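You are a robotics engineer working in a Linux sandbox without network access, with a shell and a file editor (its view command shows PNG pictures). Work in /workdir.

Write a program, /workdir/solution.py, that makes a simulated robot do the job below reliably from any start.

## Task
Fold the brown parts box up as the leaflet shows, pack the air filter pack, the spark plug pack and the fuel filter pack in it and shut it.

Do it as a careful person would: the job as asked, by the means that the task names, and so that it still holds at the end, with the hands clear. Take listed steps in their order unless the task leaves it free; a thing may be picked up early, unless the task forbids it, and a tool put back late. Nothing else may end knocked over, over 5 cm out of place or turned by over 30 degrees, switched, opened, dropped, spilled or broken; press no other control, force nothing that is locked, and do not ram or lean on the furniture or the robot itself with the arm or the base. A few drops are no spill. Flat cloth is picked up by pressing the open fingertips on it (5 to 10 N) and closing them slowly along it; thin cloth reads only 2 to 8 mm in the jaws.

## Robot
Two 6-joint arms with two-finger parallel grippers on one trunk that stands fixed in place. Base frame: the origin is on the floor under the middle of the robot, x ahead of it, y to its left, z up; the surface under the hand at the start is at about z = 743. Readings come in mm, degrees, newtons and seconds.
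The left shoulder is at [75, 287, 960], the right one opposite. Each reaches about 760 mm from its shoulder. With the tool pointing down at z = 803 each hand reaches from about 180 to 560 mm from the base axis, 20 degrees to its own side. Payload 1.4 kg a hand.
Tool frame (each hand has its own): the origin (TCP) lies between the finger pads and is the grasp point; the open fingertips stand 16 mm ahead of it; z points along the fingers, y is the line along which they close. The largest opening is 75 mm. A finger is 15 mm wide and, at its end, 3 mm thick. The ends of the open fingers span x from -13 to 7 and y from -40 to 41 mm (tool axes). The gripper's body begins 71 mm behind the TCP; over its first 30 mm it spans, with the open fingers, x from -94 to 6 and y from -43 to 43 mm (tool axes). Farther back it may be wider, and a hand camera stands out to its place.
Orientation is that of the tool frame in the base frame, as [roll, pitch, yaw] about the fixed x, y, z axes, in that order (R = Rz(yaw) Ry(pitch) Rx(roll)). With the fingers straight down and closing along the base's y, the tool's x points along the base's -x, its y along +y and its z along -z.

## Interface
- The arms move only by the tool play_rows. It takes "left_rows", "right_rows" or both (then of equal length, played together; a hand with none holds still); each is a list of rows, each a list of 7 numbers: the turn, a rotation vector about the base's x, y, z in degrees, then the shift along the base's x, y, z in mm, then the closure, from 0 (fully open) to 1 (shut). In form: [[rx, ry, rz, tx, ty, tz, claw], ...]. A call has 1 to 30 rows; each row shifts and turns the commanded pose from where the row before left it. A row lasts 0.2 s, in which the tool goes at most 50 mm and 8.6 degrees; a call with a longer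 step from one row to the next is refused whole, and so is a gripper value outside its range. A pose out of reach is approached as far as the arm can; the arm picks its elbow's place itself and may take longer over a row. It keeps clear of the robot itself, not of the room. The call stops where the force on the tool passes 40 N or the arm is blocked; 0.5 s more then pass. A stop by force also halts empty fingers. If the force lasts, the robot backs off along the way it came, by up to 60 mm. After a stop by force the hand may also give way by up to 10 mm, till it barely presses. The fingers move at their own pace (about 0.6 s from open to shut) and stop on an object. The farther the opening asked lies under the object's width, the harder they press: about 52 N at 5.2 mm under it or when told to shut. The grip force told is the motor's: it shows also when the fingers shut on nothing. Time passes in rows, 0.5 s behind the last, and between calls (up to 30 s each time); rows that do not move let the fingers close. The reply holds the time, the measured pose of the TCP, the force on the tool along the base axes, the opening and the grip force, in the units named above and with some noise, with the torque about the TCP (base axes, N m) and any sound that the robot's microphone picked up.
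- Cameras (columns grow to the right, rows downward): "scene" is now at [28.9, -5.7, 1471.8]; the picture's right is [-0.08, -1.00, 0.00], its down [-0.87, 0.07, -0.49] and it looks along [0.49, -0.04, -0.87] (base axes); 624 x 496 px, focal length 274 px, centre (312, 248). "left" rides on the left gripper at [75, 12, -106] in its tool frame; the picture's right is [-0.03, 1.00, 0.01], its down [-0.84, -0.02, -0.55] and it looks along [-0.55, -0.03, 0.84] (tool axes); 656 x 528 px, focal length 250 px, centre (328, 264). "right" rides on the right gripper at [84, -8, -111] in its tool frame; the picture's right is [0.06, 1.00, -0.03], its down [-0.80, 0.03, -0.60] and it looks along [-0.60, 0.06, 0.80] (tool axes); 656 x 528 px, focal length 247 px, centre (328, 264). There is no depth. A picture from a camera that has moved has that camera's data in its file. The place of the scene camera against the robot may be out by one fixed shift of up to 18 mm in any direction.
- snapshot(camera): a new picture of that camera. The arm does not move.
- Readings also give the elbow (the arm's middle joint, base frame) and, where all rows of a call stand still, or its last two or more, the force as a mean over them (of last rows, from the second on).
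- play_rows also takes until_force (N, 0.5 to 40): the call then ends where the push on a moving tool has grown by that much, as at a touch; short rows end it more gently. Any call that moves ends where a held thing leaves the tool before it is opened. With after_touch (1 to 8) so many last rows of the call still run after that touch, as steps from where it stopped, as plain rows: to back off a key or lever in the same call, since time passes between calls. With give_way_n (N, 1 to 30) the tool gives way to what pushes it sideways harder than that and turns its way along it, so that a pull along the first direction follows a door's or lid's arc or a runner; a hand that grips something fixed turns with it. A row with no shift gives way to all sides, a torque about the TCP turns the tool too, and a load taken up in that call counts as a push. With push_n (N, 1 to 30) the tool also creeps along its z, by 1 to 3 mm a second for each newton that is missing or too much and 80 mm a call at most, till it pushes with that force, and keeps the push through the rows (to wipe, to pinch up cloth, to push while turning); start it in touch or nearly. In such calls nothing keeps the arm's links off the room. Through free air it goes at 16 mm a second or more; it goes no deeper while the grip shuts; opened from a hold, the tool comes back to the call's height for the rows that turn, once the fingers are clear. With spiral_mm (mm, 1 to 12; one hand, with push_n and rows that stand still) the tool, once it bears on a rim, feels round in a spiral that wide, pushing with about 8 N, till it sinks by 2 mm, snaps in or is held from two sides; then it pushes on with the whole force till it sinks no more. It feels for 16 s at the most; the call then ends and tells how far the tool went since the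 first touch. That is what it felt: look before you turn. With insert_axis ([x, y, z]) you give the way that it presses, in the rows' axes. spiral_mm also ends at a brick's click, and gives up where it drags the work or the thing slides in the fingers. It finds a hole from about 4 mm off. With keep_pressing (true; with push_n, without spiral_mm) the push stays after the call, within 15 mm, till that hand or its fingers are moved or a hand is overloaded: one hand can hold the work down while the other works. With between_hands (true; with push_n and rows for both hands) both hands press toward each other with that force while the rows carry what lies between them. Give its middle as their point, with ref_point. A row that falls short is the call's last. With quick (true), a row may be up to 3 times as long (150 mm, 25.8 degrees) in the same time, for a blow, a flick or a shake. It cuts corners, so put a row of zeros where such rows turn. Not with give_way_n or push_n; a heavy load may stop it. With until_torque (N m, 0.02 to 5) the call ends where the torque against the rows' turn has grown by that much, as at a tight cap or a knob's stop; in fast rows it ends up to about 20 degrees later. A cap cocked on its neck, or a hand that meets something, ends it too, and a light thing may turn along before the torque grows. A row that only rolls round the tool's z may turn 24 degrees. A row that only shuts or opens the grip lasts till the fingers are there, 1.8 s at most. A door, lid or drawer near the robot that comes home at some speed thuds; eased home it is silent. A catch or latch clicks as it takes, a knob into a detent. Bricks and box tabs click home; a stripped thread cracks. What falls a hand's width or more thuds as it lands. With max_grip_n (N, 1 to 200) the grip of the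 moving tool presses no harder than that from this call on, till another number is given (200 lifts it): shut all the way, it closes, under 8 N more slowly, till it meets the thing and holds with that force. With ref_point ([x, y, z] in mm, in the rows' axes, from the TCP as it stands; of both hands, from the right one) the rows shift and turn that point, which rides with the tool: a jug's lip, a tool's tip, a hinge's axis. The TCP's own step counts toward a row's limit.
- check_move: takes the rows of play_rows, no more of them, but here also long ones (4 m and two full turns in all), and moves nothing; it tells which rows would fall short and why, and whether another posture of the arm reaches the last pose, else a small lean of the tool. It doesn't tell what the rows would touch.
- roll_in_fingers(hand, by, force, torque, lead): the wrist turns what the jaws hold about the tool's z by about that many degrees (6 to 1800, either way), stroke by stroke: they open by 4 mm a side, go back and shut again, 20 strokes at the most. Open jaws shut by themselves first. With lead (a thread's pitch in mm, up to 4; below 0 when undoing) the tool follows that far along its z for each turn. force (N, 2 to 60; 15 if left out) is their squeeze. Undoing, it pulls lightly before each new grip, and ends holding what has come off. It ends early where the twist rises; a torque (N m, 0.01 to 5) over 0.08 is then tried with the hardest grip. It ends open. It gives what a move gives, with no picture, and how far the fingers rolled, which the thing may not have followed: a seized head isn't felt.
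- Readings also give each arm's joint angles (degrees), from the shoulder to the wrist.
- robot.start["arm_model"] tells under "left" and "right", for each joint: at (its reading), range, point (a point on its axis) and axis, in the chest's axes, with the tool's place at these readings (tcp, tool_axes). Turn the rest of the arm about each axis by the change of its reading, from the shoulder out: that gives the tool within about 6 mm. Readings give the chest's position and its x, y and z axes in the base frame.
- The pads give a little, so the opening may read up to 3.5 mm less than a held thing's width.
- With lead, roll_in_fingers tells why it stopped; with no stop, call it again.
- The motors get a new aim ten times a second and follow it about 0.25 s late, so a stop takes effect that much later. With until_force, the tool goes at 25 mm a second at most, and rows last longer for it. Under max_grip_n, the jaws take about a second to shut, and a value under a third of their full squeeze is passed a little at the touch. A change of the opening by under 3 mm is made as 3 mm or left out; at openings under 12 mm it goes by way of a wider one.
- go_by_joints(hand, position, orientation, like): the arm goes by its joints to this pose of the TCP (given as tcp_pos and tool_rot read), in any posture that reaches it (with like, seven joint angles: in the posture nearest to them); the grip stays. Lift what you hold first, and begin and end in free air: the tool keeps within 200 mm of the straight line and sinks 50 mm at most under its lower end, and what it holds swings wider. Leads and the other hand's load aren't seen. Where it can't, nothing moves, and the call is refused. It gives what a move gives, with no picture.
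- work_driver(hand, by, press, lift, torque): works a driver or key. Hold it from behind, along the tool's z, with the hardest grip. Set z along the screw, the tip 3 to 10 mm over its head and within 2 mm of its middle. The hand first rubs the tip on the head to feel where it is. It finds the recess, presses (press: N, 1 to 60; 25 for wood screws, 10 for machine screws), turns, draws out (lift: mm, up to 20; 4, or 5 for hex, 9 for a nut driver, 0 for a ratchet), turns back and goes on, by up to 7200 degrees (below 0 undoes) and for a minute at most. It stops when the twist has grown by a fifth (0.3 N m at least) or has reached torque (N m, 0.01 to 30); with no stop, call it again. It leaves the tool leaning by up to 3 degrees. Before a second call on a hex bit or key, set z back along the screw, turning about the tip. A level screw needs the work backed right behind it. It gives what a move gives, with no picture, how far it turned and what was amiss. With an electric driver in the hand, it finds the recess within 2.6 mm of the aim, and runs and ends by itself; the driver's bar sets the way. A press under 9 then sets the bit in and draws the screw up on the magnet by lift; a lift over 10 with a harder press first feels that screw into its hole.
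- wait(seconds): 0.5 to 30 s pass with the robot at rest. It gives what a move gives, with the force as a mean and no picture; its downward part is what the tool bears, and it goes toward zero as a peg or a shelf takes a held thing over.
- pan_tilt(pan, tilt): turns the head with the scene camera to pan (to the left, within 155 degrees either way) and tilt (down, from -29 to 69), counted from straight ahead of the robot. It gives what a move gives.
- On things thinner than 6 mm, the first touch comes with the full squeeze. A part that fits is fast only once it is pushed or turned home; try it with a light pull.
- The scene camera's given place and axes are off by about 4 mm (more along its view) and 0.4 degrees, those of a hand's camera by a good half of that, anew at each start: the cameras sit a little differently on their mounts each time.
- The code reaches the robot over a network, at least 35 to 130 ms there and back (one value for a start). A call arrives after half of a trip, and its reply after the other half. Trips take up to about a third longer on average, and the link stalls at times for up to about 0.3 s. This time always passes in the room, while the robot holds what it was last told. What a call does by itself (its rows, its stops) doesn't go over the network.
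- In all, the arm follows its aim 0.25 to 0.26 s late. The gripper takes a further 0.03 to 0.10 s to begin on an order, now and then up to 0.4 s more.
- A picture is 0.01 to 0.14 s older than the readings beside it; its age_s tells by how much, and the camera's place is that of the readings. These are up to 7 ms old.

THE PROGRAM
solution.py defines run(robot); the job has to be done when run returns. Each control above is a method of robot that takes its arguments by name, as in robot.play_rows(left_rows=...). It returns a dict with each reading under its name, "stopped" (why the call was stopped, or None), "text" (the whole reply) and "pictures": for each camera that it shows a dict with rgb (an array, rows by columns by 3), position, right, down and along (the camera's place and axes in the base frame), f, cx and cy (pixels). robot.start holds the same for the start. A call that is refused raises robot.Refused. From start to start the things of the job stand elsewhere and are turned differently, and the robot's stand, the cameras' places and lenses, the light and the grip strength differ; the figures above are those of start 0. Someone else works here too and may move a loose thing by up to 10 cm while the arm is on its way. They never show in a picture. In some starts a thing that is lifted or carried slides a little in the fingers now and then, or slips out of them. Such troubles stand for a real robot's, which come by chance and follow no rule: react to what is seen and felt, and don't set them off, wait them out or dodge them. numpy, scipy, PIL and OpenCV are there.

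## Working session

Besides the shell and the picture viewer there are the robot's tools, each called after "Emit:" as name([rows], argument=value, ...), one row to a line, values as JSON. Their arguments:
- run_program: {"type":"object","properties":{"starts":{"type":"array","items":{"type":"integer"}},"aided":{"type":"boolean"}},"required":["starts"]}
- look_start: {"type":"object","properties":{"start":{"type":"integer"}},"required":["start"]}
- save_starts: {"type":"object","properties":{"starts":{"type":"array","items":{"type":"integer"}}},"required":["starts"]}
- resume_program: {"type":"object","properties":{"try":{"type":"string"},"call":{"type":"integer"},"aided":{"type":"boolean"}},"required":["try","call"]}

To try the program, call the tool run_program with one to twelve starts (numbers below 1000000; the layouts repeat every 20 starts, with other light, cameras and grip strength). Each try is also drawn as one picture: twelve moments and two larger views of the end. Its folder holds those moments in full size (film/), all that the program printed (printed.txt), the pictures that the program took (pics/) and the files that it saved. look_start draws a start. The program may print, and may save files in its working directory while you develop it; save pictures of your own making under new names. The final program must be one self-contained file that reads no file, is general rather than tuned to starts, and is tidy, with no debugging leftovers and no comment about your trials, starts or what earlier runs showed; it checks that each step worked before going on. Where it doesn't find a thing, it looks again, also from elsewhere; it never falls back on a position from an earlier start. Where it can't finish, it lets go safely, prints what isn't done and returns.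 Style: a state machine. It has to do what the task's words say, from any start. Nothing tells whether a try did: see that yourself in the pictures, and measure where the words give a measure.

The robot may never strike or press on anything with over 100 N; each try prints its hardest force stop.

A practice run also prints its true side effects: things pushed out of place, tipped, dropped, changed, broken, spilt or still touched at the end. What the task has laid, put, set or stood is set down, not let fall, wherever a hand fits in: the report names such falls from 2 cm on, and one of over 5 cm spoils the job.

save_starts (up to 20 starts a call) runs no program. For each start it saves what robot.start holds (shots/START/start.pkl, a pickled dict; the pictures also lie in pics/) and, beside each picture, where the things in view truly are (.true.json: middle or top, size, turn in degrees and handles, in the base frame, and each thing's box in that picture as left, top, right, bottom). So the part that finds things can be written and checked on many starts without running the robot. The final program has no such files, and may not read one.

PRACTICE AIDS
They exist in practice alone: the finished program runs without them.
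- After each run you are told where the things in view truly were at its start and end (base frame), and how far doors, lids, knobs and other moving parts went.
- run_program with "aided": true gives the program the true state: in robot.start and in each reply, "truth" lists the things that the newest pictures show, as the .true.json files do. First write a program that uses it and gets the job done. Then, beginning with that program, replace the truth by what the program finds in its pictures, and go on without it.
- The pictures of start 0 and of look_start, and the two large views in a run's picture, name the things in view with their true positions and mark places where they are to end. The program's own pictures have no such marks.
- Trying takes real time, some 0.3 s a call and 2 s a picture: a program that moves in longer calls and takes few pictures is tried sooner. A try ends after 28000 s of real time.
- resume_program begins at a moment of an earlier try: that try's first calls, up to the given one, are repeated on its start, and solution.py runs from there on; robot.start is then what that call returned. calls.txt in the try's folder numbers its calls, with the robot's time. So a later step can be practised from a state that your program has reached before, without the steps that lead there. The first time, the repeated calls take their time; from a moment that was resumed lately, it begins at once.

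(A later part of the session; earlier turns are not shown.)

```bash
cd /workdir && sed -n 1,560p solution.py
```

```text
import copy
import itertools
import re
from collections import Counter
from functools import partial

import numpy as np
import cv2
from scipy.spatial.transform import Rotation as Rot

DOWN = np.diag([-1.0, 1.0, -1.0])
JOINTS = [0, 1, 3, 4, 5, 6]


def rot(vec_deg):
    return cv2.Rodrigues(np.radians(np.asarray(vec_deg, float)))[0]


def rotvec(R):
    return Rot.from_matrix(R).as_rotvec(degrees=True)


def rx(a):
    return rot([a, 0, 0])


def ry(a):
    return rot([0, a, 0])


def rz(a):
    return rot([0, 0, a])


def pose(p=(0, 0, 0), R=None):
    T = np.eye(4)
    T[:3, 3] = p
    if R is not None:
        T[:3, :3] = R
    return T


def inv(T):
    return pose(-T[:3, :3].T @ T[:3, 3], T[:3, :3].T)


def apply(T, P):
    return np.asarray(P, float) @ T[:3, :3].T + T[:3, 3]


def unit(v):
    v = np.asarray(v, float)
    return v / np.linalg.norm(v)


def turn_about(point, axis, deg):
    R = rot(np.asarray(axis, float) * deg)
    return pose(point - R @ point, R)


class Chain:
    """Kinematics of one arm, in the base frame."""

    def __init__(self, model, chest):
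        self.at = np.array(model["at"], float)[JOINTS]
        self.range = np.array(model["range"], float)[JOINTS]
        self.point = apply(chest, np.array(model["point"], float)[JOINTS])
        self.axis = np.array([unit(chest[:3, :3] @ np.array(model["axis"][j])) for j in JOINTS])
        u, _, vt = np.linalg.svd(np.array(model["tool_axes"], float).T)
        self.home = chest @ pose(model["tcp"], u @ vt)

    def frames(self, q):
        """Tool pose, and each joint's point and axis."""
        T = np.eye(4)
        points, axes = np.zeros((6, 3)), np.zeros((6, 3))
        for j in range(6):
            points[j], axes[j] = apply(T, self.point[j]), T[:3, :3] @ self.axis[j]
            T = T @ turn_about(self.point[j], self.axis[j], q[j] - self.at[j])
        return T @ self.home, points, axes

    def fk(self, q):
        return self.frames(q)[0]

    def jacobian(self, q):
        T, points, axes = self.frames(q)
        return T, np.vstack([np.cross(axes, T[:3, 3] - points).T * np.pi / 180, axes.T])

    def ik(self, goal, q, rounds=40):
        """Joint angles nearest to q for the goal, and what is missed (mm)."""
        q = np.array(q, float)
        weight = np.array([1, 1, 1, 3, 3, 3.0])
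        for _ in range(rounds):
            T, J = self.jacobian(q)
            e = np.r_[goal[:3, 3] - T[:3, 3], rotvec(goal[:3, :3] @ T[:3, :3].T)] * weight
            if np.linalg.norm(e) < 0.03:
                break
            J = J * weight[:, None]
            dq = np.linalg.solve(J.T @ J + 0.02 * np.eye(6), J.T @ e)
            q = q + dq * min(1.0, 25.0 / max(np.abs(dq).max(), 1e-9))
        return q, float(np.linalg.norm(e))

    def margin(self, q):
        return float(np.minimum(q - self.range[:, 0], self.range[:, 1] - q).min())


# ---- The box as a chain of flat panels (mm; x across, y toward the lid, z up, origin mid-floor) ----

THICK = 2.8


def _mirror(points, sx, sy):
    return [(x * sx, y * sy) for x, y in points]


def _both_sides(half):
    return half + _mirror(half, -1, 1)[::-1]


def _panels():
    """name: (parent, point on the crease, outward direction, outline in the flat blank)."""
    table = {"floor": (None, (0, 0), (0, 0), _both_sides([(96.5, -81.5), (96.5, 81.5)]))}
    table["front"] = ("floor", (0, -81.5), (0, -1), _both_sides([(97.8, -81.5), (97.8, -134.5)]))
    table["rim"] = ("front", (0, -134.5), (0, -1), _both_sides([(93, -134.5), (93, -141.5)]))
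    table["inner"] = ("rim", (0, -141.5), (0, -1), _both_sides([(93, -141.5), (91, -193.5)]))
    table["back"] = ("floor", (0, 81.5), (0, 1), _both_sides([(97.8, 81.5), (97.8, 135)]))
    table["lid"] = ("back", (0, 135), (0, 1), _both_sides([(92, 135), (92, 288.5)]))
    table["flap"] = ("lid", (0, 288.5), (0, 1), _both_sides([(88, 288.5), (77, 333.5)]))
    ear = [(99.5, 78.5), (99.5, 138), (137, 138), (147.5, 119), (147.5, 78.5)]
    wing = [(91.5, 282), (137.5, 264), (137.5, 190), (128, 170), (115, 152), (105, 143), (91.5, 139)]
    for s, tag in ((1, "+"), (-1, "-")):
        side = [(96.5, -78.5), (149.5, -78.5), (149.5, 78.5), (96.5, 78.5)]
        table["side" + tag] = ("floor", (96.5 * s, 0), (s, 0), _mirror(side, s, 1))
        table["fear" + tag] = ("side" + tag, (0, -78.5), (0, -1), _mirror(ear, s, -1))
        table["bear" + tag] = ("side" + tag, (0, 78.5), (0, 1), _mirror(ear, s, 1))
        table["wing" + tag] = ("lid", (91.5 * s, 0), (s, 0), _mirror(wing, s, 1))
    return table


PANELS = _panels()
NAMES = list(PANELS)


def panel_poses(angles):
    """Each panel's map from flat-blank to box coordinates, for these fold angles."""
    out = {}
    for name, (parent, point, away, _) in PANELS.items():
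        if parent is None:
            out[name] = np.eye(4)
        else:
            axis = np.array([away[1], -away[0], 0.0])
            out[name] = out[parent] @ turn_about(np.array([*point, 0.0]), axis, angles.get(name, 0.0))
    return out


def stacked_poses(angles):
    return np.array(list(panel_poses(angles).values()))


# ---- Arms ----

HANDS = ("left", "right")
TIP = np.array([4.0, 0.0, 16.0])     # end of the shut fingers, tool frame
OPENING = 75.0
UP = np.array([0.0, 0.0, 1.0])
LEVEL = np.array([1.0, 1.0, 0.0])
HAND_CORNERS = np.array([[0, 86, -80], [0, -86, -80], [110, 0, -106], [100, 30, -135], [100, -30, -135], [-110, 0, -80]], float)
TRUNK = (152.0, 410.0, 922.0)        # the robot's body reaches this far ahead, sideways and up
PLAY = 0.14
SAG = 1.5
STIFFNESS = np.array([80.0, 75.0, 80.0, 13.0, 10.0, 10.0])


class Trouble(Exception):
    """A step cannot be carried out."""


def first(results):
    return next((r for r in results if r is not None), None)


def between(A, B, t):
    return pose(A[:3, 3] + (B[:3, 3] - A[:3, 3]) * t, rot(rotvec(B[:3, :3] @ A[:3, :3].T) * t) @ A[:3, :3])


def row_between(A, B):
    return np.r_[rotvec(B[:3, :3] @ A[:3, :3].T), B[:3, 3] - A[:3, 3]]


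def gap(A, B):
    turn, shift = np.split(row_between(A, B), 2)
    return np.linalg.norm(shift), np.linalg.norm(turn)


def tool_at(point, R, local=TIP):
    """Tool pose with orientation R that puts a point of the tool at the given place."""
    return pose(np.asarray(point, float) - R @ local, R)


def near_trunk(T):
    return (np.abs(apply(T, HAND_CORNERS)) < TRUNK).all(1).any()


class Way:
    """A way point: true tool pose, closure, and the force that the fingertips are to exert there."""

    def __init__(self, T=None, claw=None, push=None, at=TIP, step=None, rows=1, exact=True):
        self.T, self.claw, self.push, self.at, self.step, self.rows = T, claw, push, at, step, rows
        self.exact = exact               # if not, what lies out of reach on the way there is left out
        self.also = None                 # a second point and its force


class Arm:
    """One arm: its readings, its commanded pose and the calibration that links them to the truth."""

    def __init__(self, name, start):
        self.name = name
        self.side = 1 if name == "left" else -1
        chest = pose(start["chest position"], np.array(start["chest axes"]).T)
        self.chain = Chain(start["arm_model"][name], chest)
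        self.base_offset = np.zeros(6)   # true joint angles less their readings, over all postures
        self.offset = np.zeros(6)        # and in the present one
        self.mount = np.zeros(6)         # the camera's shift and turn on its bracket
        self.claw = 0.0
        self.swing = 0.0                 # way the first joint last turned, for its play
        self.q_read = None
        self.read(start)
        self.sync(np.zeros(6))
        self.doubt = 0.0

    def read(self, reply):
        n = self.name
        q = np.array(reply[n + "_joint angles"], float)[JOINTS]
        if self.q_read is not None:
            self.swing = float(np.clip(self.swing + (q[0] - self.q_read[0]) / PLAY, -1, 1))
        self.q_read = q
        R = Rot.from_euler("xyz", reply[n + "_tool_rot"], degrees=True).as_matrix()
        self.as_read = pose(reply[n + "_tcp_pos"], R)
        self.force = np.array(reply.get(n + "_mean force", reply[n + "_contact_force"]), float)
        self.width = float(reply[n + "_grip_width"])

    def sync(self, push):
        """Reckons the commanded pose from the readings, after a call that fell short."""
        self.q, self.push, self.doubt = self.q_read.copy(), push, 1.0
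        self.aim = self.chain.fk(self.q + self.wind_up(self.q, push))

    def trim(self, slack=np.inf):
        """In free air, draws a commanded pose that is in doubt toward the measured one; True if it was off by more than the slack."""
        off = gap(self.aim, self.as_read)[0] > slack
        share = 1.0 if off else self.doubt
        self.aim, self.doubt = between(self.aim, pose(UP * SAG) @ self.as_read, share), share / (1 + share)
        return off

    def wind_up(self, q, push):
        """How far to command the soft joints past q so that the fingertips push with this force."""
        if not np.any(push):
            return np.zeros(6)
        T, points, axes = self.chain.frames(q)
        torque = (np.cross(axes, T[:3, 3] - points) @ push[:3] + axes @ push[3:]) / 1000
        return np.degrees(torque / STIFFNESS)

    def state(self):
        _, points, axes = self.chain.frames(self.q_read)
        return points, axes, self.as_read.copy(), self.swing

    def true_pose(self, state=None, offset=None):
        points, axes, T, swing = state or self.state()
        dq = (self.offset if offset is None else offset) - np.array([PLAY * swing, 0, 0, 0, 0, 0])
        for j in range(5, -1, -1):
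            T = turn_about(points[j], axes[j], dq[j]) @ T
        return T

    def goal(self):
        """Where the tool truly is if it has reached its command."""
        return self.chain.fk(self.q + self.offset)

    def solve(self, T, q=None):
        """Commanded joint angles for a true pose, or None if out of reach."""
        q, miss = self.chain.ik(T, (self.q if q is None else q) + self.offset)
        q = q - self.offset
        return q if miss < 0.5 and self.chain.margin(q) > 0.5 and q[2] > 8 and not near_trunk(T) else None

    def leans(self, T, local, most):
        """The pose, and then the same leaned more and more about a point of the tool, the way that eases the reach."""
        point = apply(T, local)
        toward = (self.chain.point[0] - point) * LEVEL
        axis = unit(np.cross(UP, toward)) if np.linalg.norm(toward) > 370 else np.array([0.0, 1.0, 0.0])
        return (turn_about(point, axis, angle) @ T for angle in np.arange(0, most + 1, 2.0))

    def solve_anew(self, T):
        """The same, from the usual elbow-up posture."""
        shoulder = self.chain.point[0]
        wrist = apply(T, [-44, 0, -190]) - shoulder
        heading = np.degrees(np.arctan2(wrist[1], wrist[0]))
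        turn = heading * np.sign(self.chain.axis[0][2])
        for roll in (0, 80, -80):
            q = self.solve(T, np.array([turn, 45, 85, 50, 90, roll], float))
            if q is not None:
                return q
        return None


class Rig:
    """The robot, moved in calibrated coordinates."""

    def __init__(self, robot):
        self.robot = robot
        self.arm = {h: Arm(h, robot.start) for h in HANDS}
        self.clicks = 0
        self.stopped = None
        self.carrying = False            # a card that gives way between the jaws is not a lost load

    def take(self, reply):
        for arm in self.arm.values():
            arm.read(reply)
        self.stopped = reply["stopped"]
        self.clicks += sum(line.count("click") for line in reply["text"].splitlines() if line.startswith("heard"))
        return reply

    def play(self, tracks, **options):
        """Plays lists of (joint angles, closure, push), one entry a row. False if the robot stopped short."""
        done, count = 0, max(map(len, tracks.values()))
        while done < count:
            rows, entry = {h: [] for h in tracks}, []
            while done < count:
                states = {h: track[min(done, len(track) - 1)] for h, track in tracks.items()}
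                ends = {h: self.arm[h].chain.fk(q + self.arm[h].wind_up(q, push)) for h, (q, _, push) in states.items()}
                shift, turn = np.max([gap(self.arm[h].aim, T) for h, T in ends.items()], 0)
                pieces = int(max(shift / 48, turn / 8.3) / (3 if options.get("quick") else 1)) + 1
                if len(entry) + pieces > 30:
                    break
                for h, T in ends.items():
                    arm = self.arm[h]
                    arm.q, arm.claw, arm.push = states[h]
                    step = row_between(arm.aim, T) / pieces
                    rows[h] += [[*step.tolist(), float(np.clip(arm.claw, 0, 1))]] * pieces
                    arm.aim = T
                done += 1
                entry += [done] * pieces
            reply = self.take(self.robot.play_rows(**{h + "_rows": r for h, r in rows.items()}, **options))
            if self.stopped or "out of reach" in reply["text"]:
                for h in {*tracks, *re.findall(r"stopped in row \d+ \((left|right)", reply["text"])}:
                    self.arm[h].sync(self.arm[h].push * (not self.stopped))
                slipped = re.search(r"row (\d+).*held thing left", reply["text"])
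                if self.carrying or not slipped:
                    return False
                done = entry[min(int(slipped.group(1)), len(entry)) - 1]
                done -= done == count and len(entry) > 1
        return True

    def track(self, hand, points, step=30.0, turn=6.0):
        """Rows through way points, in straight pieces."""
        arm = self.arm[hand]
        T, q, c, F = arm.goal(), arm.q, arm.claw, arm.push
        out = []
        for w in points:
            goal = T if w.T is None else w.T
            c1 = c if w.claw is None else w.claw
            F1 = np.zeros(6) if w.push is None else np.r_[w.push, np.cross(goal[:3, :3] @ w.at, w.push)]
            if w.also:
                F1 = F1 + np.r_[w.also[1], np.cross(goal[:3, :3] @ w.also[0], w.also[1])]
            shift, angle = gap(T, goal)
            n = max(int(max(shift / (w.step or step), angle / turn, np.linalg.norm((F1 - F)[:3]) / 5) - 1e-6) + 1, w.rows)
            for k in range(1, n + 1):
                reached = first(arm.solve(P, q) for P in arm.leans(between(T, goal, k / n), w.at, 8 if w.exact else 20))
                if reached is None and w.exact and shift + angle > 0.1:
                    raise Trouble(f"the {hand} hand cannot reach {np.round(goal[:3, 3])}")
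                q = q if reached is None else reached
                out.append((q, c + (c1 - c) * k / n, F + (F1 - F) * k / n))
            T, c, F = goal, c1, F1
        return out

    def move(self, hand, points, step=30.0, turn=6.0, **options):
        return self.play({hand: self.track(hand, points, step, turn)}, **options)

    def joint_track(self, hand, q_goal, claw=None):
        """Rows that turn the joints evenly, bowed out as far as it takes to pass the robot's body."""
        arm = self.arm[hand]
        middle = (arm.q + q_goal) / 2

        def curve(n):
            return [arm.q + (q_goal - arm.q) * t + 4 * t * (1 - t) * bow for t in np.linspace(0, 1, n + 1)]

        for out in range(0, 81, 20):
            bow = arm.chain.ik(pose([out, 0, out / 2]) @ arm.chain.fk(middle), middle)[0] - middle
            if not any(near_trunk(arm.chain.fk(q + arm.offset)) for q in curve(14)[1:-1]):
                break
        n = 1
        while True:
            Ts = [arm.chain.fk(q) for q in curve(n)]
            worst = max(max(d / 40, a / 7.5) for d, a in map(gap, Ts, Ts[1:]))
            if worst <= 1:
                return [(q, arm.claw if claw is None else claw, np.zeros(6)) for q in curve(n)[1:]]
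            n = max(n + 1, int(n * worst))

    def clears_body(self, hand, over, down):
        """Asks the robot whether the arm keeps well clear of its body on its way to two postures in turn."""
        arm, flight = self.arm[hand], [q for q, _, _ in self.joint_track(hand, over)]
        nearer = pose([-7, -7 * arm.side, 0])
        poses = [arm.aim] + [arm.chain.fk(q) for q in flight[::1 + len(flight) // 15]] + [nearer @ arm.chain.fk(q) for q in np.linspace(over, down, 8)]
        rows = [[*row_between(A, B).tolist(), 0.0] for A, B in zip(poses, poses[1:])]
        return "robot's body" not in self.robot.check_move(**{hand + "_rows": rows})["text"]

    def grip(self, hand, claw, **options):
        return self.play({hand: [(self.arm[hand].q, claw, self.arm[hand].push)] * 2}, **options)

    def rest(self, seconds=0.5):
        self.take(self.robot.wait(seconds=seconds))

    def look(self, camera):
        picture = self.robot.snapshot(camera=camera)["pictures"][camera]
        return View(picture, self.arm.get(camera))


# ---- Pictures ----

class View:
    """A picture with its camera; a hand camera's place follows the arm's calibration."""

    def __init__(self, picture, arm=None):
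        self.rgb = np.asarray(picture["rgb"])
        self.log = np.log(self.rgb.astype(np.float32) + 6)
        self.f = float(picture["f"])
        self.centre = np.array([picture["cx"], picture["cy"]], float) - 0.5
        u, _, vt = np.linalg.svd(np.array([picture["right"], picture["down"], picture["along"]], float).T)
        self.given = pose(picture["position"], u @ vt)
        self.arm = arm
        self.name = arm.name if arm else "scene"
        self.fix = np.zeros(6)           # the scene camera's error
        self.bench = None
        self.tint = USUAL_TINT
        self.slope = None
        self.gripper = np.zeros(self.rgb.shape[:2], np.uint8)
        if arm:
            self.state = arm.state()
            self.width = arm.width
            self.bracket = inv(arm.as_read) @ self.given
            for part in gripper_parts(self.width):
                fill(self.gripper, self, apply(self.from_tool(arm.mount), part))
            self.gripper = cv2.dilate(self.gripper, np.ones((9, 9), np.uint8))

    def hide(self, arm):
        """Masks an arm that does not carry this camera."""
        to_camera, mask = inv(self.camera()), np.zeros_like(self.gripper)
        joints = arm.state()[0]
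        for part in gripper_parts(arm.width) + [HAND_CAMERA]:
            fill(mask, self, apply(to_camera @ arm.true_pose(), part))
        for a, b in zip(joints[1:5], joints[2:]):
            fill(mask, self, apply(to_camera, np.vstack([a + LINK, b + LINK])))
        self.gripper |= cv2.dilate(mask, np.ones((7, 7), np.uint8))

    def from_tool(self, mount):
        return inv(self.bracket @ small_pose(mount))

    def camera(self, offset=None, mount=None):
        if self.arm is None:
            return self.given @ small_pose(self.fix if mount is None else mount)
        return self.arm.true_pose(self.state, offset) @ inv(self.from_tool(self.arm.mount if mount is None else mount))

    def pixels(self, Q):
        return Q[..., :2] / np.maximum(Q[..., 2:], 1.0) * self.f + self.centre

    def project(self, P):
        return self.pixels(apply(inv(self.camera()), P))

    def on_plane(self, uv, z):
        C = self.camera()
        uv = np.asarray(uv, float)
        d = np.concatenate([(uv - self.centre) / self.f, np.ones(uv.shape[:-1] + (1,))], -1) @ C[:3, :3].T
        return C[:3, 3] + d * (z - C[2, 3]) / d[..., 2:]

    def off_bench(self, uv):
        """Which pixels look past the bench's edge, where the background is darker than the card."""
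        return np.ones(len(uv), bool) if self.bench is None else self.bench.depth(self.on_plane(uv, self.bench.z)) < 6


def small_pose(m):
    return pose(m[:3], rot(m[3:]))


def sample(image, uv, outside=np.nan):
    """Bilinear samples of a float image at pixel places of any shape."""
    flat = np.clip(uv.reshape(-1, 2), -9, 9999).astype(np.float32)
    pad = (-len(flat)) % 512
    grid = np.vstack([flat, np.zeros((pad, 2), np.float32)]).reshape(-1, 512, 2)
    out = cv2.remap(image, grid, None, cv2.INTER_LINEAR, borderMode=cv2.BORDER_CONSTANT, borderValue=(outside,) * 4)
    return out.reshape((-1,) + image.shape[2:])[:len(flat)].reshape(uv.shape[:-1] + image.shape[2:])


def in_polygon(polygon, P):
    """Which of the points P[..., 2] lie in the polygon."""
    inside = np.zeros(P.shape[:-1], bool)
    for (x0, y0), (x1, y1) in zip(polygon, polygon[1:] + polygon[:1]):
        if y0 != y1:
            inside ^= ((y0 > P[..., 1]) != (y1 > P[..., 1])) & (P[..., 0] < x0 + (x1 - x0) * (P[..., 1] - y0) / (y1 - y0))
    return inside


def edge_samples(step=5.0):
    """Points along all panels' edges in the flat blank, with outward normals and panel numbers."""
    points, normals, owners = [], [], []
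    for k, (_, _, _, polygon) in enumerate(PANELS.values()):
        corners = np.array(polygon, float)
        sense = np.sign(cv2.contourArea(corners.astype(np.float32), True))
        for a, b in zip(corners, np.roll(corners, -1, 0)):
            length = np.linalg.norm(b - a)
            d = (b - a) / length
            for t in np.arange(4, length - 3, step):
                points.append([*(a + d * t), 0])
                normals.append([d[1] * sense, -d[0] * sense, 0])
                owners.append(k)
    return np.array(points), np.array(normals), np.array(owners)


EDGE, EDGE_NORMAL, EDGE_OWNER = edge_samples()
_free = ~np.any([in_polygon(p[3], (EDGE + EDGE_NORMAL * 6)[:, :2]) for p in PANELS.values()], 0)
OUTLINE, OUTWARD = EDGE[_free], EDGE_NORMAL[_free]
TONES = np.array([[1 / 3, 1.5, 0], [1 / 3, -1.5, 0.7], [1 / 3, 0, -0.7]], np.float32)      # lightness, redness, yellowness
BENCH_OVER_CARD = np.array([0.15, 0.4, 0.45], np.float32)     # the bench is lighter than the card, most so in blue
USUAL_TINT = np.array([-0.7, 0.25, 0.45], np.float32)         # and less red
WARM = np.array([1, 0, -1], np.float32)


def flat_pose(b):
    return pose(b[:3], rz(b[3]))


def find_blank(view, z, angles, heading, spread):
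    """Searches a picture for the panels that lie flat: [x, y, z, yaw] and the share of their outline that shows."""
    cell = 3.0
    xs, ys = np.arange(-100, 1000, cell), np.arange(-750, 750, cell)
    grid = np.stack([*np.meshgrid(xs, ys, indexing="ij"), np.full((len(xs), len(ys)), z)], -1)
    top = sample(cv2.GaussianBlur(view.log, (0, 0), 0.7), view.project(grid))
    light = cv2.GaussianBlur(top @ (BENCH_OVER_CARD + view.tint), (0, 0), 1.0)
    gx, gy = np.gradient(light)
    warm = cv2.erode((top[..., 0] - top[..., 2] > 0.12).astype(np.uint8), np.ones((5, 5), np.uint8))
    size = np.maximum(np.hypot(gx, gy), 0.03)
    gx, gy = np.nan_to_num(gx / size * warm), np.nan_to_num(gy / size * warm)
    best = (0, None)
    flat = place(stacked_poses(angles), EDGE_OWNER[_free], OUTLINE)[:, 2] < 6
    P, N = OUTLINE[flat][::2], OUTWARD[flat][::2]
    i0, i1, j0, j1 = 100, 250, 130, 370
    for yaw in heading + np.arange(-spread, spread, 2.0):
        shifts = np.round(P @ rz(yaw).T / cell).astype(int)
        score = np.zeros((i1 - i0, j1 - j0), np.float32)
        for (di, dj, _), n in zip(shifts, N @ rz(yaw).T):
            a = max(0, -(i0 + di))
            window = (slice(i0 + di + a, i1 + di), slice(j0 + dj, j1 + dj))
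            part = np.maximum(gx[window] * n[0] + gy[window] * n[1], 0) ** 2
            score[a:a + len(part)] += part
        i, j = np.unravel_index(score.argmax(), score.shape)
        if score[i, j] > best[0]:
            best = (score[i, j], np.array([xs[i0 + i], ys[j0 + j], z, yaw]))
    return best[1], best[0] / len(P)


def place(poses, owner, P):
    """Flat-blank points carried by their panels."""
    return np.einsum("nij,nj->ni", poses[owner, :3, :3], P) + poses[owner, :3, 3]
```

```bash
cd /workdir && sed -n 561,1100p solution.py
```

```text
def fill(mask, view, corners):
    """Paints a convex body, given by its corners in camera coordinates."""
    near, far = corners[corners[:, 2] < 15], corners[corners[:, 2] >= 15]
    if len(far):
        cuts = [a + (b - a) * (15 - a[2]) / (b[2] - a[2]) for a in near for b in far]
        uv = view.pixels(np.vstack([far, *cuts]))
        cv2.fillConvexPoly(mask, cv2.convexHull(np.round(np.clip(uv, -3e4, 3e4) * 4).astype(np.int32)), 1, shift=2)


def card_mask(view, poses, panels=range(len(NAMES))):
    """Where the panels, posed in camera coordinates, cover the picture."""
    mask = np.zeros(view.rgb.shape[:2], np.uint8)
    for k in panels:
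        fill(mask, view, apply(poses[k], [(x, y, z) for x, y in PANELS[NAMES[k]][3] for z in (-THICK / 2, THICK / 2)]))
    return mask


def silhouette(view, poses):
    """The edge points that stand against the background: panel numbers, blank points, pixels and normals."""
    Q = place(poses, EDGE_OWNER, EDGE)
    uv = view.pixels(Q)
    along = view.pixels(place(poses, EDGE_OWNER, EDGE + np.cross(EDGE_NORMAL, [0, 0, 1]))) - uv
    stretch = np.linalg.norm(along, axis=1)
    n = along[:, ::-1] * [1, -1] / np.maximum(stretch, 1e-9)[:, None]
    n *= np.sign(((view.pixels(place(poses, EDGE_OWNER, EDGE + EDGE_NORMAL)) - uv) * n).sum(1, keepdims=True))
    P = EDGE.copy()
    P[:, 2] = THICK / 2 * np.sign(((view.pixels(place(poses, EDGE_OWNER, EDGE + [0, 0, 1])) - uv) * n).sum(1))
    uv = view.pixels(place(poses, EDGE_OWNER, P))
    covered = (card_mask(view, poses) | view.gripper).astype(np.float32)
    ok = (Q[:, 2] > 40) & (stretch > 0.1) & (sample(view.gripper.astype(np.float32), uv, 1.0) == 0)
    for d in (2.5, 6.0):
        ok &= sample(covered, uv + n * d, 1.0) < 0.3
    return EDGE_OWNER[ok], P[ok], uv[ok], n[ok]


def match_edges(view, poses, reach):
    """Finds the card's silhouette near its expected place; gives the matches and the number looked for."""
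    owner, P, uv, n = silhouette(view, poses)
    if len(P) == 0:
        return (owner, P, uv, n), 0
    along = n[:, ::-1] * [1, -1]
    s = np.arange(-reach - 2.5, reach + 2.51, 0.5)
    line, s = uv[:, None] + n[:, None] * s[None, :, None], s[5:-5]
    image = cv2.GaussianBlur(view.log, (0, 0), 0.6 if reach < 8 else 1.2)
    colour = sum(sample(image, line + k * along[:, None]) for k in (-1.5, 0, 1.5)) / 3
    at = {d: colour[:, 5 + d:5 + d + len(s)] for d in range(-5, 6)}
    lighter = (at[2] - at[-2]) @ BENCH_OVER_CARD
    tinted = sum(at[d] - at[-d] for d in range(2, 6)) @ view.tint / 4
    darker = np.maximum(np.minimum(-lighter / 2, tinted), np.minimum(-lighter, (at[-2] - at[2]) @ WARM) * view.off_bench(uv)[:, None])
    step = np.nan_to_num(np.maximum(lighter, darker) + np.clip(tinted, -0.1, 0.15)) * (at[-2] @ WARM > 0.25)
    i = np.clip(np.argmax(step * (1 - 0.3 * np.abs(s) / reach), 1), 1, len(s) - 2)
    k = np.arange(len(i))
    a, b, c = step[k, i - 1], step[k, i], step[k, i + 1]
    shift = s[i] + 0.5 * np.clip(0.5 * (a - c) / np.minimum(a - 2 * b + c, -1e-6), -1, 1)
    ok = (b > 0.072) & (a > 0) & (c > 0)
    return (owner[ok], P[ok], (uv + n * shift[:, None])[ok], n[ok]), len(P)


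def bench_tint(view, poses):
    """The way in which the bench's hue differs from the card's, which still shows where they are equally light."""
    _, _, uv, n = silhouette(view, poses)
    step = np.nanmedian(np.vstack([sample(view.log, uv + n * d) - sample(view.log, uv - n * d) for d in (4, 5, 6, 7)]), 0)
    step -= step.mean()
    return step / max(np.linalg.norm(step), 0.08)


def misses(view, poses, matches):
    owner, P, uv, n = matches
    return ((view.pixels(place(poses, owner, P)) - uv) * n).sum(1)


def in_sight(poses, Q):
    """Which points no panel hides; all in camera coordinates."""
    clear = Q[:, 2] > 40
    for T, (_, _, _, polygon) in zip(poses, PANELS.values()):
        eye, P = inv(T)[:3, 3], apply(inv(T), Q)
        through = (P[:, 2] * eye[2] < 0) & (np.abs(P[:, 2]) > 2)
        t = eye[2] / np.where(through, eye[2] - P[:, 2], 1.0)
        clear &= ~(through & in_polygon(polygon, (eye + (P - eye) * t[:, None])[:, :2]))
    return clear


def edge_evidence(view, poses, panels):
    """How well the visible edges of some panels lie on edges of the picture; below zero if mostly they do not."""
    if view.slope is None:
        gv, gu = np.gradient(cv2.GaussianBlur(view.log.mean(2), (0, 0), 1.2 if view.arm else 0.7))
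        view.slope = np.dstack([gu, gv, view.gripper]).astype(np.float32)
    mine = np.isin(EDGE_OWNER, panels)
    owner, Q = EDGE_OWNER[mine], place(poses, EDGE_OWNER[mine], EDGE[mine])
    uv = view.pixels(Q)
    along = view.pixels(place(poses, owner, EDGE[mine] + np.cross(EDGE_NORMAL[mine], [0, 0, 1]))) - uv
    stretch = np.maximum(np.linalg.norm(along, axis=1), 1e-9)
    n = along[:, ::-1] * [1, -1] / stretch[:, None]
    scale = view.f / np.maximum(Q[:, 2], 40)
    g = sample(view.slope, uv[:, None] + (n * (0.5 + 2.2 * scale)[:, None])[:, None] * np.linspace(-1, 1, 7)[None, :, None])
    size = np.hypot(g[..., 0], g[..., 1]) + 1e-9
    fit = (np.abs((g[..., :2] * n[:, None]).sum(2) / size) ** 12 * np.clip(size / 0.025 - 0.3, 0, 1)).max(1)
    seen = in_sight(poses, Q) & (g[..., 2].sum(1) == 0)
    return float(((fit - 0.55) * np.minimum(stretch / scale, 1))[seen].sum())


def first_hits(poses, rays, panels):
    """For each ray of a camera, the depth at which it meets one of the panels, and that panel's number."""
    depth, label = np.full(len(rays), np.inf), np.full(len(rays), -1)
    for k in panels:
        eye, way = inv(poses[k])[:3, 3], rays @ poses[k][:3, :3]
        for face in (-THICK / 2, THICK / 2):
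            t = (face - eye[2]) / (way[:, 2] + 1e-12)
            hit = (t > 0) & (t < depth) & in_polygon(PANELS[NAMES[k]][3], (eye + way * t[:, None])[:, :2])
            depth[hit], label[hit] = t[hit], k
    return depth, label


def region_costs(view, box, choices):
    """For each choice of fold angles, how badly it parts the picture into faces of even colour."""
    to_camera = inv(view.camera()) @ box
    shapes = [stacked_poses(angles) for angles in choices]
    moving = np.nonzero(np.ptp(shapes, axis=0).reshape(len(NAMES), -1).max(1) > 1e-6)[0]
    step = 4 if view.arm else 1
    window = np.zeros_like(view.gripper)
    for shape in shapes:
        window |= card_mask(view, to_camera @ shape, moving)
    window = cv2.dilate(window, np.ones((6 * step + 3,) * 2, np.uint8)) > view.gripper
    rows, cols = (step * i for i in np.nonzero(window[::step, ::step]))
    rays = np.c_[(np.c_[cols, rows] - view.centre) / view.f, np.ones(len(rows))]
    colour = cv2.blur(view.log, (step, step))[rows, cols] @ TONES
    surely_card = np.min([card_mask(view, to_camera @ shape) for shape in shapes], 0) > view.gripper
    card = np.median(view.log[surely_card], 0) @ TONES
    still_depth, still_label = first_hits(to_camera @ shapes[0], rays, set(range(len(NAMES))) - set(moving))
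    foreign = np.minimum((((colour - card)[:, 1:] / 0.16) ** 2).sum(1) + (np.maximum(colour[:, 0] - card[0] - 0.25, 0) / 0.2) ** 2, 1)
    costs = []
    for shape in shapes:
        depth, label = first_hits(to_camera @ shape, rays, moving)
        label = np.where(depth < still_depth, label, still_label)
        normals = shape[:, :3, 2]
        face = np.r_[np.argmax(np.abs(normals @ normals.T) > 0.99, 1), -1][label]
        cost = np.where(face < 0, 1 - foreign, foreign).sum()
        for k in set(face) - {-1}:
            tone = colour[face == k, 0]
            cost += (np.minimum(((tone - np.median(tone)) / 0.3) ** 2, 1) - 0.15).sum()
        costs.append(cost)
    return np.array(costs) / max(len(rays), 1)


FINGER = np.array([[7, 0, 17], [7, 4, 17], [-2, 0, 17], [-2, 4, 17], [8, 0, -72], [8, 26, -72], [-60, 0, -72], [-60, 26, -72]], float)
HAND_CAMERA = np.array([[x, y, z] for x in (0, 110) for y in (-30, 30) for z in (-92, -145)], float)
LINK = np.array([[x, y, z] for x in (-36, 36) for y in (-36, 36) for z in (-36, 36)], float)


def gripper_parts(width):
    """Corner points of the convex pieces of a hand, in its tool frame."""
    body = np.array([[x, y, z] for x in (-94, 8) for y in (-50, 50) for z in (-68, -101)], float)
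    wrist = np.array([[x, y, z] for x in (-76, -12) for y in (-32, 32) for z in (-101, -215)], float)
    return [(FINGER + [0, width / 2, 0]) * [1, s, 1] for s in (-1, 1)] + [body, wrist]


def find_fingertips(view):
    """Tool points and pixels of those fingertips that stand out against their background."""
    T = view.from_tool(view.arm.mount)
    red = view.rgb[..., 0].astype(np.float32)
    out = []
    for s in (-1, 1) if view.width > 20 else (0,):
        point = np.array([5.1, s * (view.width / 2 + 1.8), 16.0])
        u, v = view.pixels(apply(T, point)).astype(int)
        window = red[v - 16:v + 22, u - 16:u + 17]
        light, dark = np.median(window[:5]), np.percentile(window[-6:], 12)
        if light < 1.6 * dark or window[:5].min() < 0.7 * light:
            continue
        fine = cv2.resize(window, None, fx=4, fy=4, interpolation=cv2.INTER_CUBIC) < (light + dark) / 2
        labels = cv2.connectedComponents(fine.astype(np.uint8))[1]
        rows, cols = np.nonzero(labels == np.bincount(labels[-8:][labels[-8:] > 0]).argmax())
        top = rows.min()
        if top > 20:
            out.append((point, np.array([(cols[rows < top + 8].mean() + 0.5) / 4 + u - 16.5, top / 4 + v - 16.5])))
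    return out


def gauss_newton(residuals, x, prior, sigma, scale, rounds=4):
    """Robust fit with a Gaussian prior; gives the parameters and the residuals."""
    x = x.copy()
    for k in range(rounds):
        e = residuals(x)
        if k % 2 == 0:
            J = np.array([(residuals(x + d) - e) / 0.02 for d in np.eye(len(x)) * 0.02]).T
        w = 1 / (1 + (e / scale) ** 2) / 1.8 ** 2
        H = J.T @ (J * w[:, None]) + np.diag(1 / sigma ** 2)
        x -= np.linalg.solve(H, J.T @ (w * e) + (x - prior) / sigma ** 2)
    return x, residuals(x)


OFFSET_SIGMA = np.array([0.7, 0.7, 0.9, 2.5, 2.5, 2.5])       # joint offsets of a start
WANDER_SIGMA = np.array([0.1, 0.1, 0.1, 0.25, 0.25, 0.25])    # and their change with posture
MOUNT_SIGMA = np.array([1.8, 1.8, 2.5, 0.25, 0.25, 0.25])
SCENE_SIGMA = np.array([8, 8, 9, 0.4, 0.4, 0.4])
FLAT = stacked_poses({})


def wrist_turn(view, B):
    """Wrist offsets that bring an uncalibrated hand camera near enough for matching the flat blank."""
    light = cv2.GaussianBlur(view.log @ (BENCH_OVER_CARD + 2 * view.tint), (0, 0), 2.5)
    gv, gu = np.gradient(light)
    warm = cv2.erode((view.log[..., 0] - view.log[..., 2] > 0.1).astype(np.uint8), np.ones((9, 9), np.uint8))
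    slope = (np.dstack([gu, gv]) * (warm / np.maximum(np.hypot(gu, gv), 0.015))[..., None]).astype(np.float32)
    P, N = apply(B, OUTLINE[::2]), OUTWARD[::2] @ B[:3, :3].T

    def score(offset):
        T = inv(view.camera(offset))
        uv = view.pixels(apply(T, P))
        n = view.pixels(apply(T, P + N)) - uv
        n /= np.maximum(np.linalg.norm(n, axis=1, keepdims=True), 1e-9)
        return (np.maximum((sample(slope, uv, 0.0) * n).sum(1), 0) ** 3).sum()

    steps = np.arange(-7, 7.1, 1.0)
    turns = np.stack(np.meshgrid(steps, steps, steps[::2]), -1).reshape(-1, 3)
    return max((view.arm.offset + np.r_[0, 0, 0, turn] for turn in turns), key=score)


def lock_on(view, T, reaches):
    """Matches the flat blank to one picture, with its pose T before the camera left free."""
    x = np.zeros(6)
    sigma = np.array([15, 15, 15, 4, 4, 4.0])
    for reach in reaches:
        view.matches, sought = match_edges(view, small_pose(x) @ T @ FLAT, reach)
        x, e = gauss_newton(lambda x: misses(view, small_pose(x) @ T @ FLAT, view.matches), x, 0, sigma, max(0.6, reach / 5))
    return (np.abs(e) < 1.2).sum() / max(sought, 40)


class Survey:
    """Fits the flat blank's place and all cameras' errors to pictures taken of it."""

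    def __init__(self, arms, place, scene):
        self.arms, self.place, self.scene = arms, np.array(place, float), scene
        self.shots = []

    def add(self, view):
        """Takes the picture in if the blank's outline is found in it."""
        view.fix = self.scene
        B = flat_pose(self.place)
        first = view.arm and not any(v.name == view.name for v in self.shots)
        share = lock_on(view, inv(view.camera(wrist_turn(view, B) if first else None)) @ B, (20, 14, 8, 4, 3) if view.arm else (5, 3, 3))
        if share > 0.5:
            view.tips = find_fingertips(view) if view.arm else []
            view.wander = np.zeros(6)
            self.shots.append(view)
            self.fit()
        return share > 0.5

    def fit(self):
        arms = list(self.arms.values())
        x = np.r_[np.ravel([[a.base_offset, a.mount] for a in arms]), self.scene, self.place, np.ravel([v.wander for v in self.shots])]
        prior = np.zeros(len(x))
        prior[30:34] = self.place
        sigma = np.r_[np.tile(np.r_[OFFSET_SIGMA, MOUNT_SIGMA], 2), SCENE_SIGMA, 30, 30, 15, 8, np.tile(WANDER_SIGMA, len(self.shots))]
        memo = {}

        def errors(x, i, view):
            k = 12 * HANDS.index(view.name) if view.arm else 18
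            offset, mount = x[k:k + 6] + x[34 + 6 * i:40 + 6 * i], x[k + 6:k + 12]
            key = (i, np.r_[offset, mount, x[30:34]].tobytes())
            if key not in memo:
                tips = [view.pixels(apply(view.from_tool(mount), p)) - at for p, at in view.tips] * 12
                memo[key] = np.concatenate([misses(view, inv(view.camera(offset, mount)) @ flat_pose(x[30:34]) @ FLAT, view.matches), *tips])
            return memo[key]

        for scale in (6.0, 2.0, 0.6):
            x, _ = gauss_newton(lambda x: np.concatenate([errors(x, i, v) for i, v in enumerate(self.shots)]), x, prior, sigma, scale, 2)
        for k, a in enumerate(arms):
            a.base_offset, a.mount = x[12 * k:12 * k + 6], x[12 * k + 6:12 * k + 12]
            a.offset = a.base_offset.copy()
        self.scene, self.place = x[24:30], x[30:34]
        for i, view in enumerate(self.shots):
            view.wander = x[34 + 6 * i:40 + 6 * i]


# ---- Packs and bench ----

PACKS = {"air filter pack": (96.0, 57.0, 22.0), "spark plug pack": (86.0, 26.0, 24.0), "fuel filter pack": (66.0, 32.0, 24.5)}
CUBE = np.array([[x, y, z] for x in (-0.5, 0.5) for y in (-0.5, 0.5) for z in (0, 1)])
COMPASS = np.array([[np.cos(a), np.sin(a)] for a in np.radians(np.arange(0, 360, 7.5))])


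class Pack:
    """A cuboid lying on a level surface."""

    def __init__(self, x, z, misfit=0.0):
        self.T, self.size, self.misfit = flat_pose([x[0], x[1], z, x[2]]), np.array(x[3:6]), misfit

    def corners(self, margin=0.0):
        return apply(self.T, CUBE * (self.size + [2 * margin, 2 * margin, 0]))


def coloured_patches(view, name):
    """The pixels of each patch with the pack's colour (orange, blue or green), by a loose and by a strict measure."""
    log = cv2.GaussianBlur(view.log, (0, 0), 0.7)
    a, b = log[..., 0] - log[..., 1], log[..., 1] - log[..., 2]
    excess = {"air": (a + 0.3 * b - 0.6) * (a > 0.38), "spark": (-a - b - 0.17) * (b < -0.05), "fuel": (-a - 0.13) * (b > 0.17)}[name.split()[0]]
    bridge, least = (9, 250) if view.arm else (3, 25)
    for level, thin in ((0.0, 1), (0.13, 3 if view.arm else 1)):
        mask = cv2.morphologyEx((excess > level).astype(np.uint8), cv2.MORPH_OPEN, np.ones((thin, thin), np.uint8))
        count, labels = cv2.connectedComponents(cv2.dilate(mask, np.ones((bridge, bridge), np.uint8)))
        for k in 1 + np.nonzero(np.bincount(labels[mask > 0], minlength=count)[1:] > least)[0]:
            yield np.argwhere((labels == k) & (mask > 0))[:, ::-1].astype(float)


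def find_packs(view, name, z):
    """All things in the picture that have the pack's colour and shape, the best first."""
    to_camera, found = inv(view.camera()), []
    for uv in coloured_patches(view, name):
        extent = (uv @ COMPASS.T).max(0) + 0.4
        (x, y), sides, yaw = cv2.minAreaRect(view.on_plane(uv, z + 14)[:, :2].astype(np.float32))
        if not 35 < max(sides) < 170 or np.hypot(x, y) > 900:
            continue

        def errors(p):
            return (view.pixels(apply(to_camera, Pack(p, z).corners())) @ COMPASS.T).max(0) + p[6] - extent

        length, width, height = PACKS[name]
        for size, odds in (((length, width, height), 0.0), ((length, height, width), 1.0), ((width, height, length), 1.5)):
            for turn in (0, 90):
                prior = np.array([x, y, yaw + turn, *size, 0.0])
                p, e = gauss_newton(errors, prior, prior, np.r_[50, 50, 40, 0.02 * np.array(size), 0.6], 2.0, 8)
                pixel = apply(to_camera, [x, y, z])[2] / view.f
                found.append(Pack(p, z, np.abs(e).mean() * pixel + 12 * np.abs(p[3:6] / size - 1).max() + odds))
    return sorted((pack for pack in found if pack.misfit < (5.0 if view.arm else 9.0)), key=lambda pack: pack.misfit)


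class Bench:
    """A map of the bare bench top round the blank; the blank and the packs count as bare."""

    CELL = 3.0
    ORIGIN = np.array([0.0, -750.0])

    def __init__(self, view, box, packs):
        self.z = box[2, 3]
        cells = np.stack(np.mgrid[:300, :500], -1) * self.CELL + self.ORIGIN
        top = sample(view.log, view.project(np.dstack([cells, np.full(cells.shape[:2], self.z)])), 0.0)
        top = cv2.GaussianBlur(top, (0, 0), 1.0)
        things = self.cover(blank_shapes(box) + [pack.corners(16) for pack in packs], 15) > 0
        ring = (self.cover(blank_shapes(box), 40) > 0) & ~things
        colour = np.median(top[ring & (top[..., 1] > np.median(top[ring][:, 1]))], 0)
        off = cv2.GaussianBlur(top - colour, (0, 0), 1.5)
        like = (np.abs(off.mean(2)) < 0.6) & (np.ptp(off, axis=2) < 0.14)
        smooth = np.hypot(*np.gradient(top.mean(2))) < 0.06
        bare = cv2.morphologyEx((like & smooth | things).astype(np.uint8), cv2.MORPH_OPEN, np.ones((7, 7), np.uint8))
        labels = cv2.connectedComponents(bare)[1]
        _, spots, stats, _ = cv2.connectedComponentsWithStats((labels != labels[self.cell(box[:3, 3])]).astype(np.uint8))
        bare = (spots == 0) | (stats[spots, cv2.CC_STAT_AREA] < 60)
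        hull = cv2.fillConvexPoly(np.zeros(bare.shape, np.uint8), cv2.convexHull(np.argwhere(bare & ~things)[:, ::-1].astype(np.int32)), 1)
        self.depths = self.signed(hull) + 3
        self.rooms = self.signed(bare & (hull > 0) | (np.maximum.accumulate(self.depths, 0) < 40)) + 3

    def depth(self, P):
        """How far inside the bench's edge these points lie."""
        return self.depths[self.cell(P)]

    def room(self, P):
        """How far they lie from whatever stands on the bench."""
        return self.rooms[self.cell(P)]

    def cell(self, P):
        index = np.clip(np.round((np.asarray(P)[..., :2] - self.ORIGIN) / self.CELL).astype(int), 0, [299, 499])
        return index[..., 0], index[..., 1]

    def cover(self, shapes, margin=0.0):
        """The cells within a margin of some convex shapes."""
        mask = np.zeros((300, 500), np.uint8)
        for corners in shapes:
            cv2.fillConvexPoly(mask, cv2.convexHull(np.stack(self.cell(corners)[::-1], -1).astype(np.int32)), 1)
        return (self.signed(mask) > -margin).astype(np.uint8)

    def signed(self, mask):
        """How far each cell lies inside the mask (mm)."""
        inside, outside = (cv2.distanceTransform(m.astype(np.uint8), cv2.DIST_L2, 5) for m in (mask > 0, mask == 0))
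        return (np.minimum(inside, 300) - np.minimum(outside, 300)) * self.CELL


def blank_shapes(box):
    return [apply(box, [(x, y, 0) for x, y in outline]) for _, _, _, outline in PANELS.values()]


# ---- The workplace ----

BENCH_Z = 742.0
SAFE = 120.0         # fingertip height over the card at which the hands travel
PARKED = (250, 420, 970)
DRAG_FLEX = 3.0      # how far a dragged fingertip trails its readings
WORK_POSES = [(396, -85, 0)] + [(x, y, yaw) for x in range(380, 409, 4) for y in range(-125, -44, 10) for yaw in range(-6, 7, 2)]
FAR_STANDS = ((-45, (15, 10), (0, (10, 100), 170)), (-10, (25, 0), (40, (-110, 200), 120)))
NEAR_STANDS = ((-45, (15, 10), (0, (10, 100), 150)), (-90, (0, 10), (100, (-80, 80), 70)),
               (0, (10, 0), (-30, (-110, 140), 80)), (-90, (0, 25), (-100, (-30, 30), 60)))


def hand_frame(yaw=0.0, lean=(0.0, 0.0)):
    """Tool orientation: turned by yaw about the vertical, then its fingers swung toward +x and +y by lean."""
    return rot([lean[1], -lean[0], 0]) @ rz(yaw) @ DOWN


def open_finger(R, toward, opening=OPENING):
    """Tip of the open finger that lies toward this direction."""
    return np.array([3.0, np.sign(R[:, 1] @ toward) * opening / 2, 16.0])


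def set_of(angle):
    """The angle to which a crease springs back from a fold."""
    return max(0.0, 0.54 * (angle - 9))


def panel_length(name):
    """How far a panel reaches from its crease."""
    _, point, away, outline = PANELS[name]
    return float(((np.array(outline) - point) @ away).max())


class Crease:
    """Polar coordinates about a panel's crease, in the box frame."""

    def __init__(self, name, angles, along=0.0):
        parent, point, away, _ = PANELS[name]
        T = panel_poses(angles)[parent]
        self.origin = apply(T, [*(np.array(point) + along * np.abs(away[::-1])), 0])
        self.out, self.up = T[:3, :3] @ [*away, 0], T[:3, 2]

    def radial(self, angle):
        return self.out * np.cos(np.radians(angle)) + self.up * np.sin(np.radians(angle))

    def tangent(self, angle):
        return self.radial(angle + 90)

    def point(self, angle, radius, off=THICK / 2):
        """A point on the panel's outer face."""
        return self.origin + radius * self.radial(angle) - off * self.tangent(angle)

    def polar(self, p, off=THICK / 2):
        a, b = (p - self.origin) @ self.out, (p - self.origin) @ self.up
        radius = np.hypot(a, b)
        return (np.degrees(np.arctan2(b, a) + off / radius) + 90) % 360 - 90, radius


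class Stance:
    """How a hand stands to a panel that it pushes with the finger lying toward the given direction."""

    def __init__(self, R, toward, radius, width=OPENING, press=0.0, lift=0.0):
        self.R, self.radius, self.width, self.press, self.lift = R, radius, width, press, lift
        self.finger = open_finger(R, toward, width)


class Workplace:
    """The two hands at the box. The box frame has x away from the robot and y toward the lid."""

    def __init__(self, robot):
        self.rig = Rig(robot)
        self.arm = self.rig.arm
        self.scene_fix = np.zeros(6)
        self.bench, self.tint = None, USUAL_TINT
        self.box = pose([0, 0, BENCH_Z])
        self.angles = dict.fromkeys(NAMES[1:], 0.0)
        self.flip = np.eye(3)            # mirrors the tool where the box frame is a mirrored one
        self.fore, self.aft = "right", "left"

    def set_box(self, place):
        mirrored = np.cos(np.radians(place[3])) < 0
        self.box = flat_pose(place) @ np.diag([-1.0 if mirrored else 1.0, 1, 1, 1])
        self.flip = np.diag([1.0, -1.0 if mirrored else 1.0, 1.0])
        self.fore, self.aft = ("left", "right") if mirrored else ("right", "left")

    @staticmethod
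    def place_of(box):
        return np.r_[box[:3, 3], np.degrees(np.arctan2(-box[0, 1], box[1, 1]))]

    def before_robot(self, x, y, yaw):
        """A box frame before the robot, with y and yaw counted toward the lid's side."""
        return np.diag([1.0, self.flip[1, 1], 1, 1]) @ flat_pose([x, y, self.box[2, 3], yaw])

    def other(self, hand):
        return self.aft if hand == self.fore else self.fore

    def end(self, hand):
        """The way along the box's y that this hand's shoulder lies."""
        return -1 if hand == self.fore else 1

    def across(self, hand, lean_x=0.0, lean_in=0.0):
        """Orientation with the jaws across the box and the camera toward the hand's shoulder."""
        return hand_frame(-90 * self.end(hand), (lean_x, -lean_in * self.end(hand)))

    def way(self, p, R, local=TIP, push=None, claw=None, frame=None, **more):
        """A way point given in the box frame."""
        B = self.box if frame is None else frame
        A, local = B[:3, :3], self.flip @ local
        return Way(tool_at(apply(B, p), A @ R @ self.flip, local), claw, None if push is None else A @ push, local, **more)

    def tip(self, hand, local=TIP):
        return apply(inv(self.box) @ self.arm[hand].true_pose(), self.flip @ local)

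    # Moving about

    def leaning(self, hand, T):
        """The pose, leaned as far as it takes to reach it."""
        arm = self.arm[hand]
        return next((P for P in arm.leans(T, TIP, 40) if arm.solve_anew(P) is not None), T)

    def rise(self, hand, height=SAFE):
        T = self.arm[hand].goal()
        lack = self.box[2, 3] + height - apply(T, TIP)[2]
        if lack > 1:
            self.rig.move(hand, [Way(T), Way(self.leaning(hand, pose(UP * lack) @ T), exact=False)])

    def fly(self, hand, T, claw=None):
        q = self.arm[hand].solve_anew(T)
        if q is None:
            raise Trouble(f"the {hand} hand cannot reach {np.round(T[:3, 3])}")
        if not self.rig.play({hand: self.rig.joint_track(hand, q, claw)}) and self.rig.stopped:
            raise Trouble(f"the {hand} hand was stopped on its way: {self.rig.stopped}")
        self.arm[hand].trim()

    def hover(self, hand, p, R, local=TIP, claw=None, height=40.0, safe=SAFE):
        """Takes the hand up, over and down to stand above a point."""
        self.rise(hand, safe)
        self.fly(hand, self.leaning(hand, self.way([p[0], p[1], max(safe, p[2] + height)], R, local).T), claw)
        down = [self.way(p + UP * height, R, local, exact=False), Way(rows=1)]
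        if self.rig.move(hand, down) and self.arm[hand].trim(8.0):
            self.rig.move(hand, down)

    def park(self, *hands, claw=None, safe=SAFE, spot=PARKED):
        tracks = {}
        for hand in hands:
            arm = self.arm[hand]
            q = arm.solve_anew(pose(np.multiply(spot, (1, arm.side, 1)), DOWN))
            if np.abs(q - arm.q).max() > 4 or claw not in (None, arm.claw):
                self.rise(hand, safe)
                tracks[hand] = self.rig.joint_track(hand, q, claw)
        if tracks and self.rig.play(tracks):
            for hand in tracks:
                self.arm[hand].trim(10.0)

    def hold(self, hand, xy, R, force=25.0):
        """Presses the shut fingers on a flat panel."""
        p = np.array([*xy, THICK / 2])
        self.hover(hand, p, R, claw=1.0, height=45.0)
        for share in (1.0, 0.8, 0.6):
            if self.rig.move(hand, [self.way(p + UP * 6, R), self.way(p - UP * 2, R, rows=2), self.way(p, R, push=-UP * force * share)]):
```

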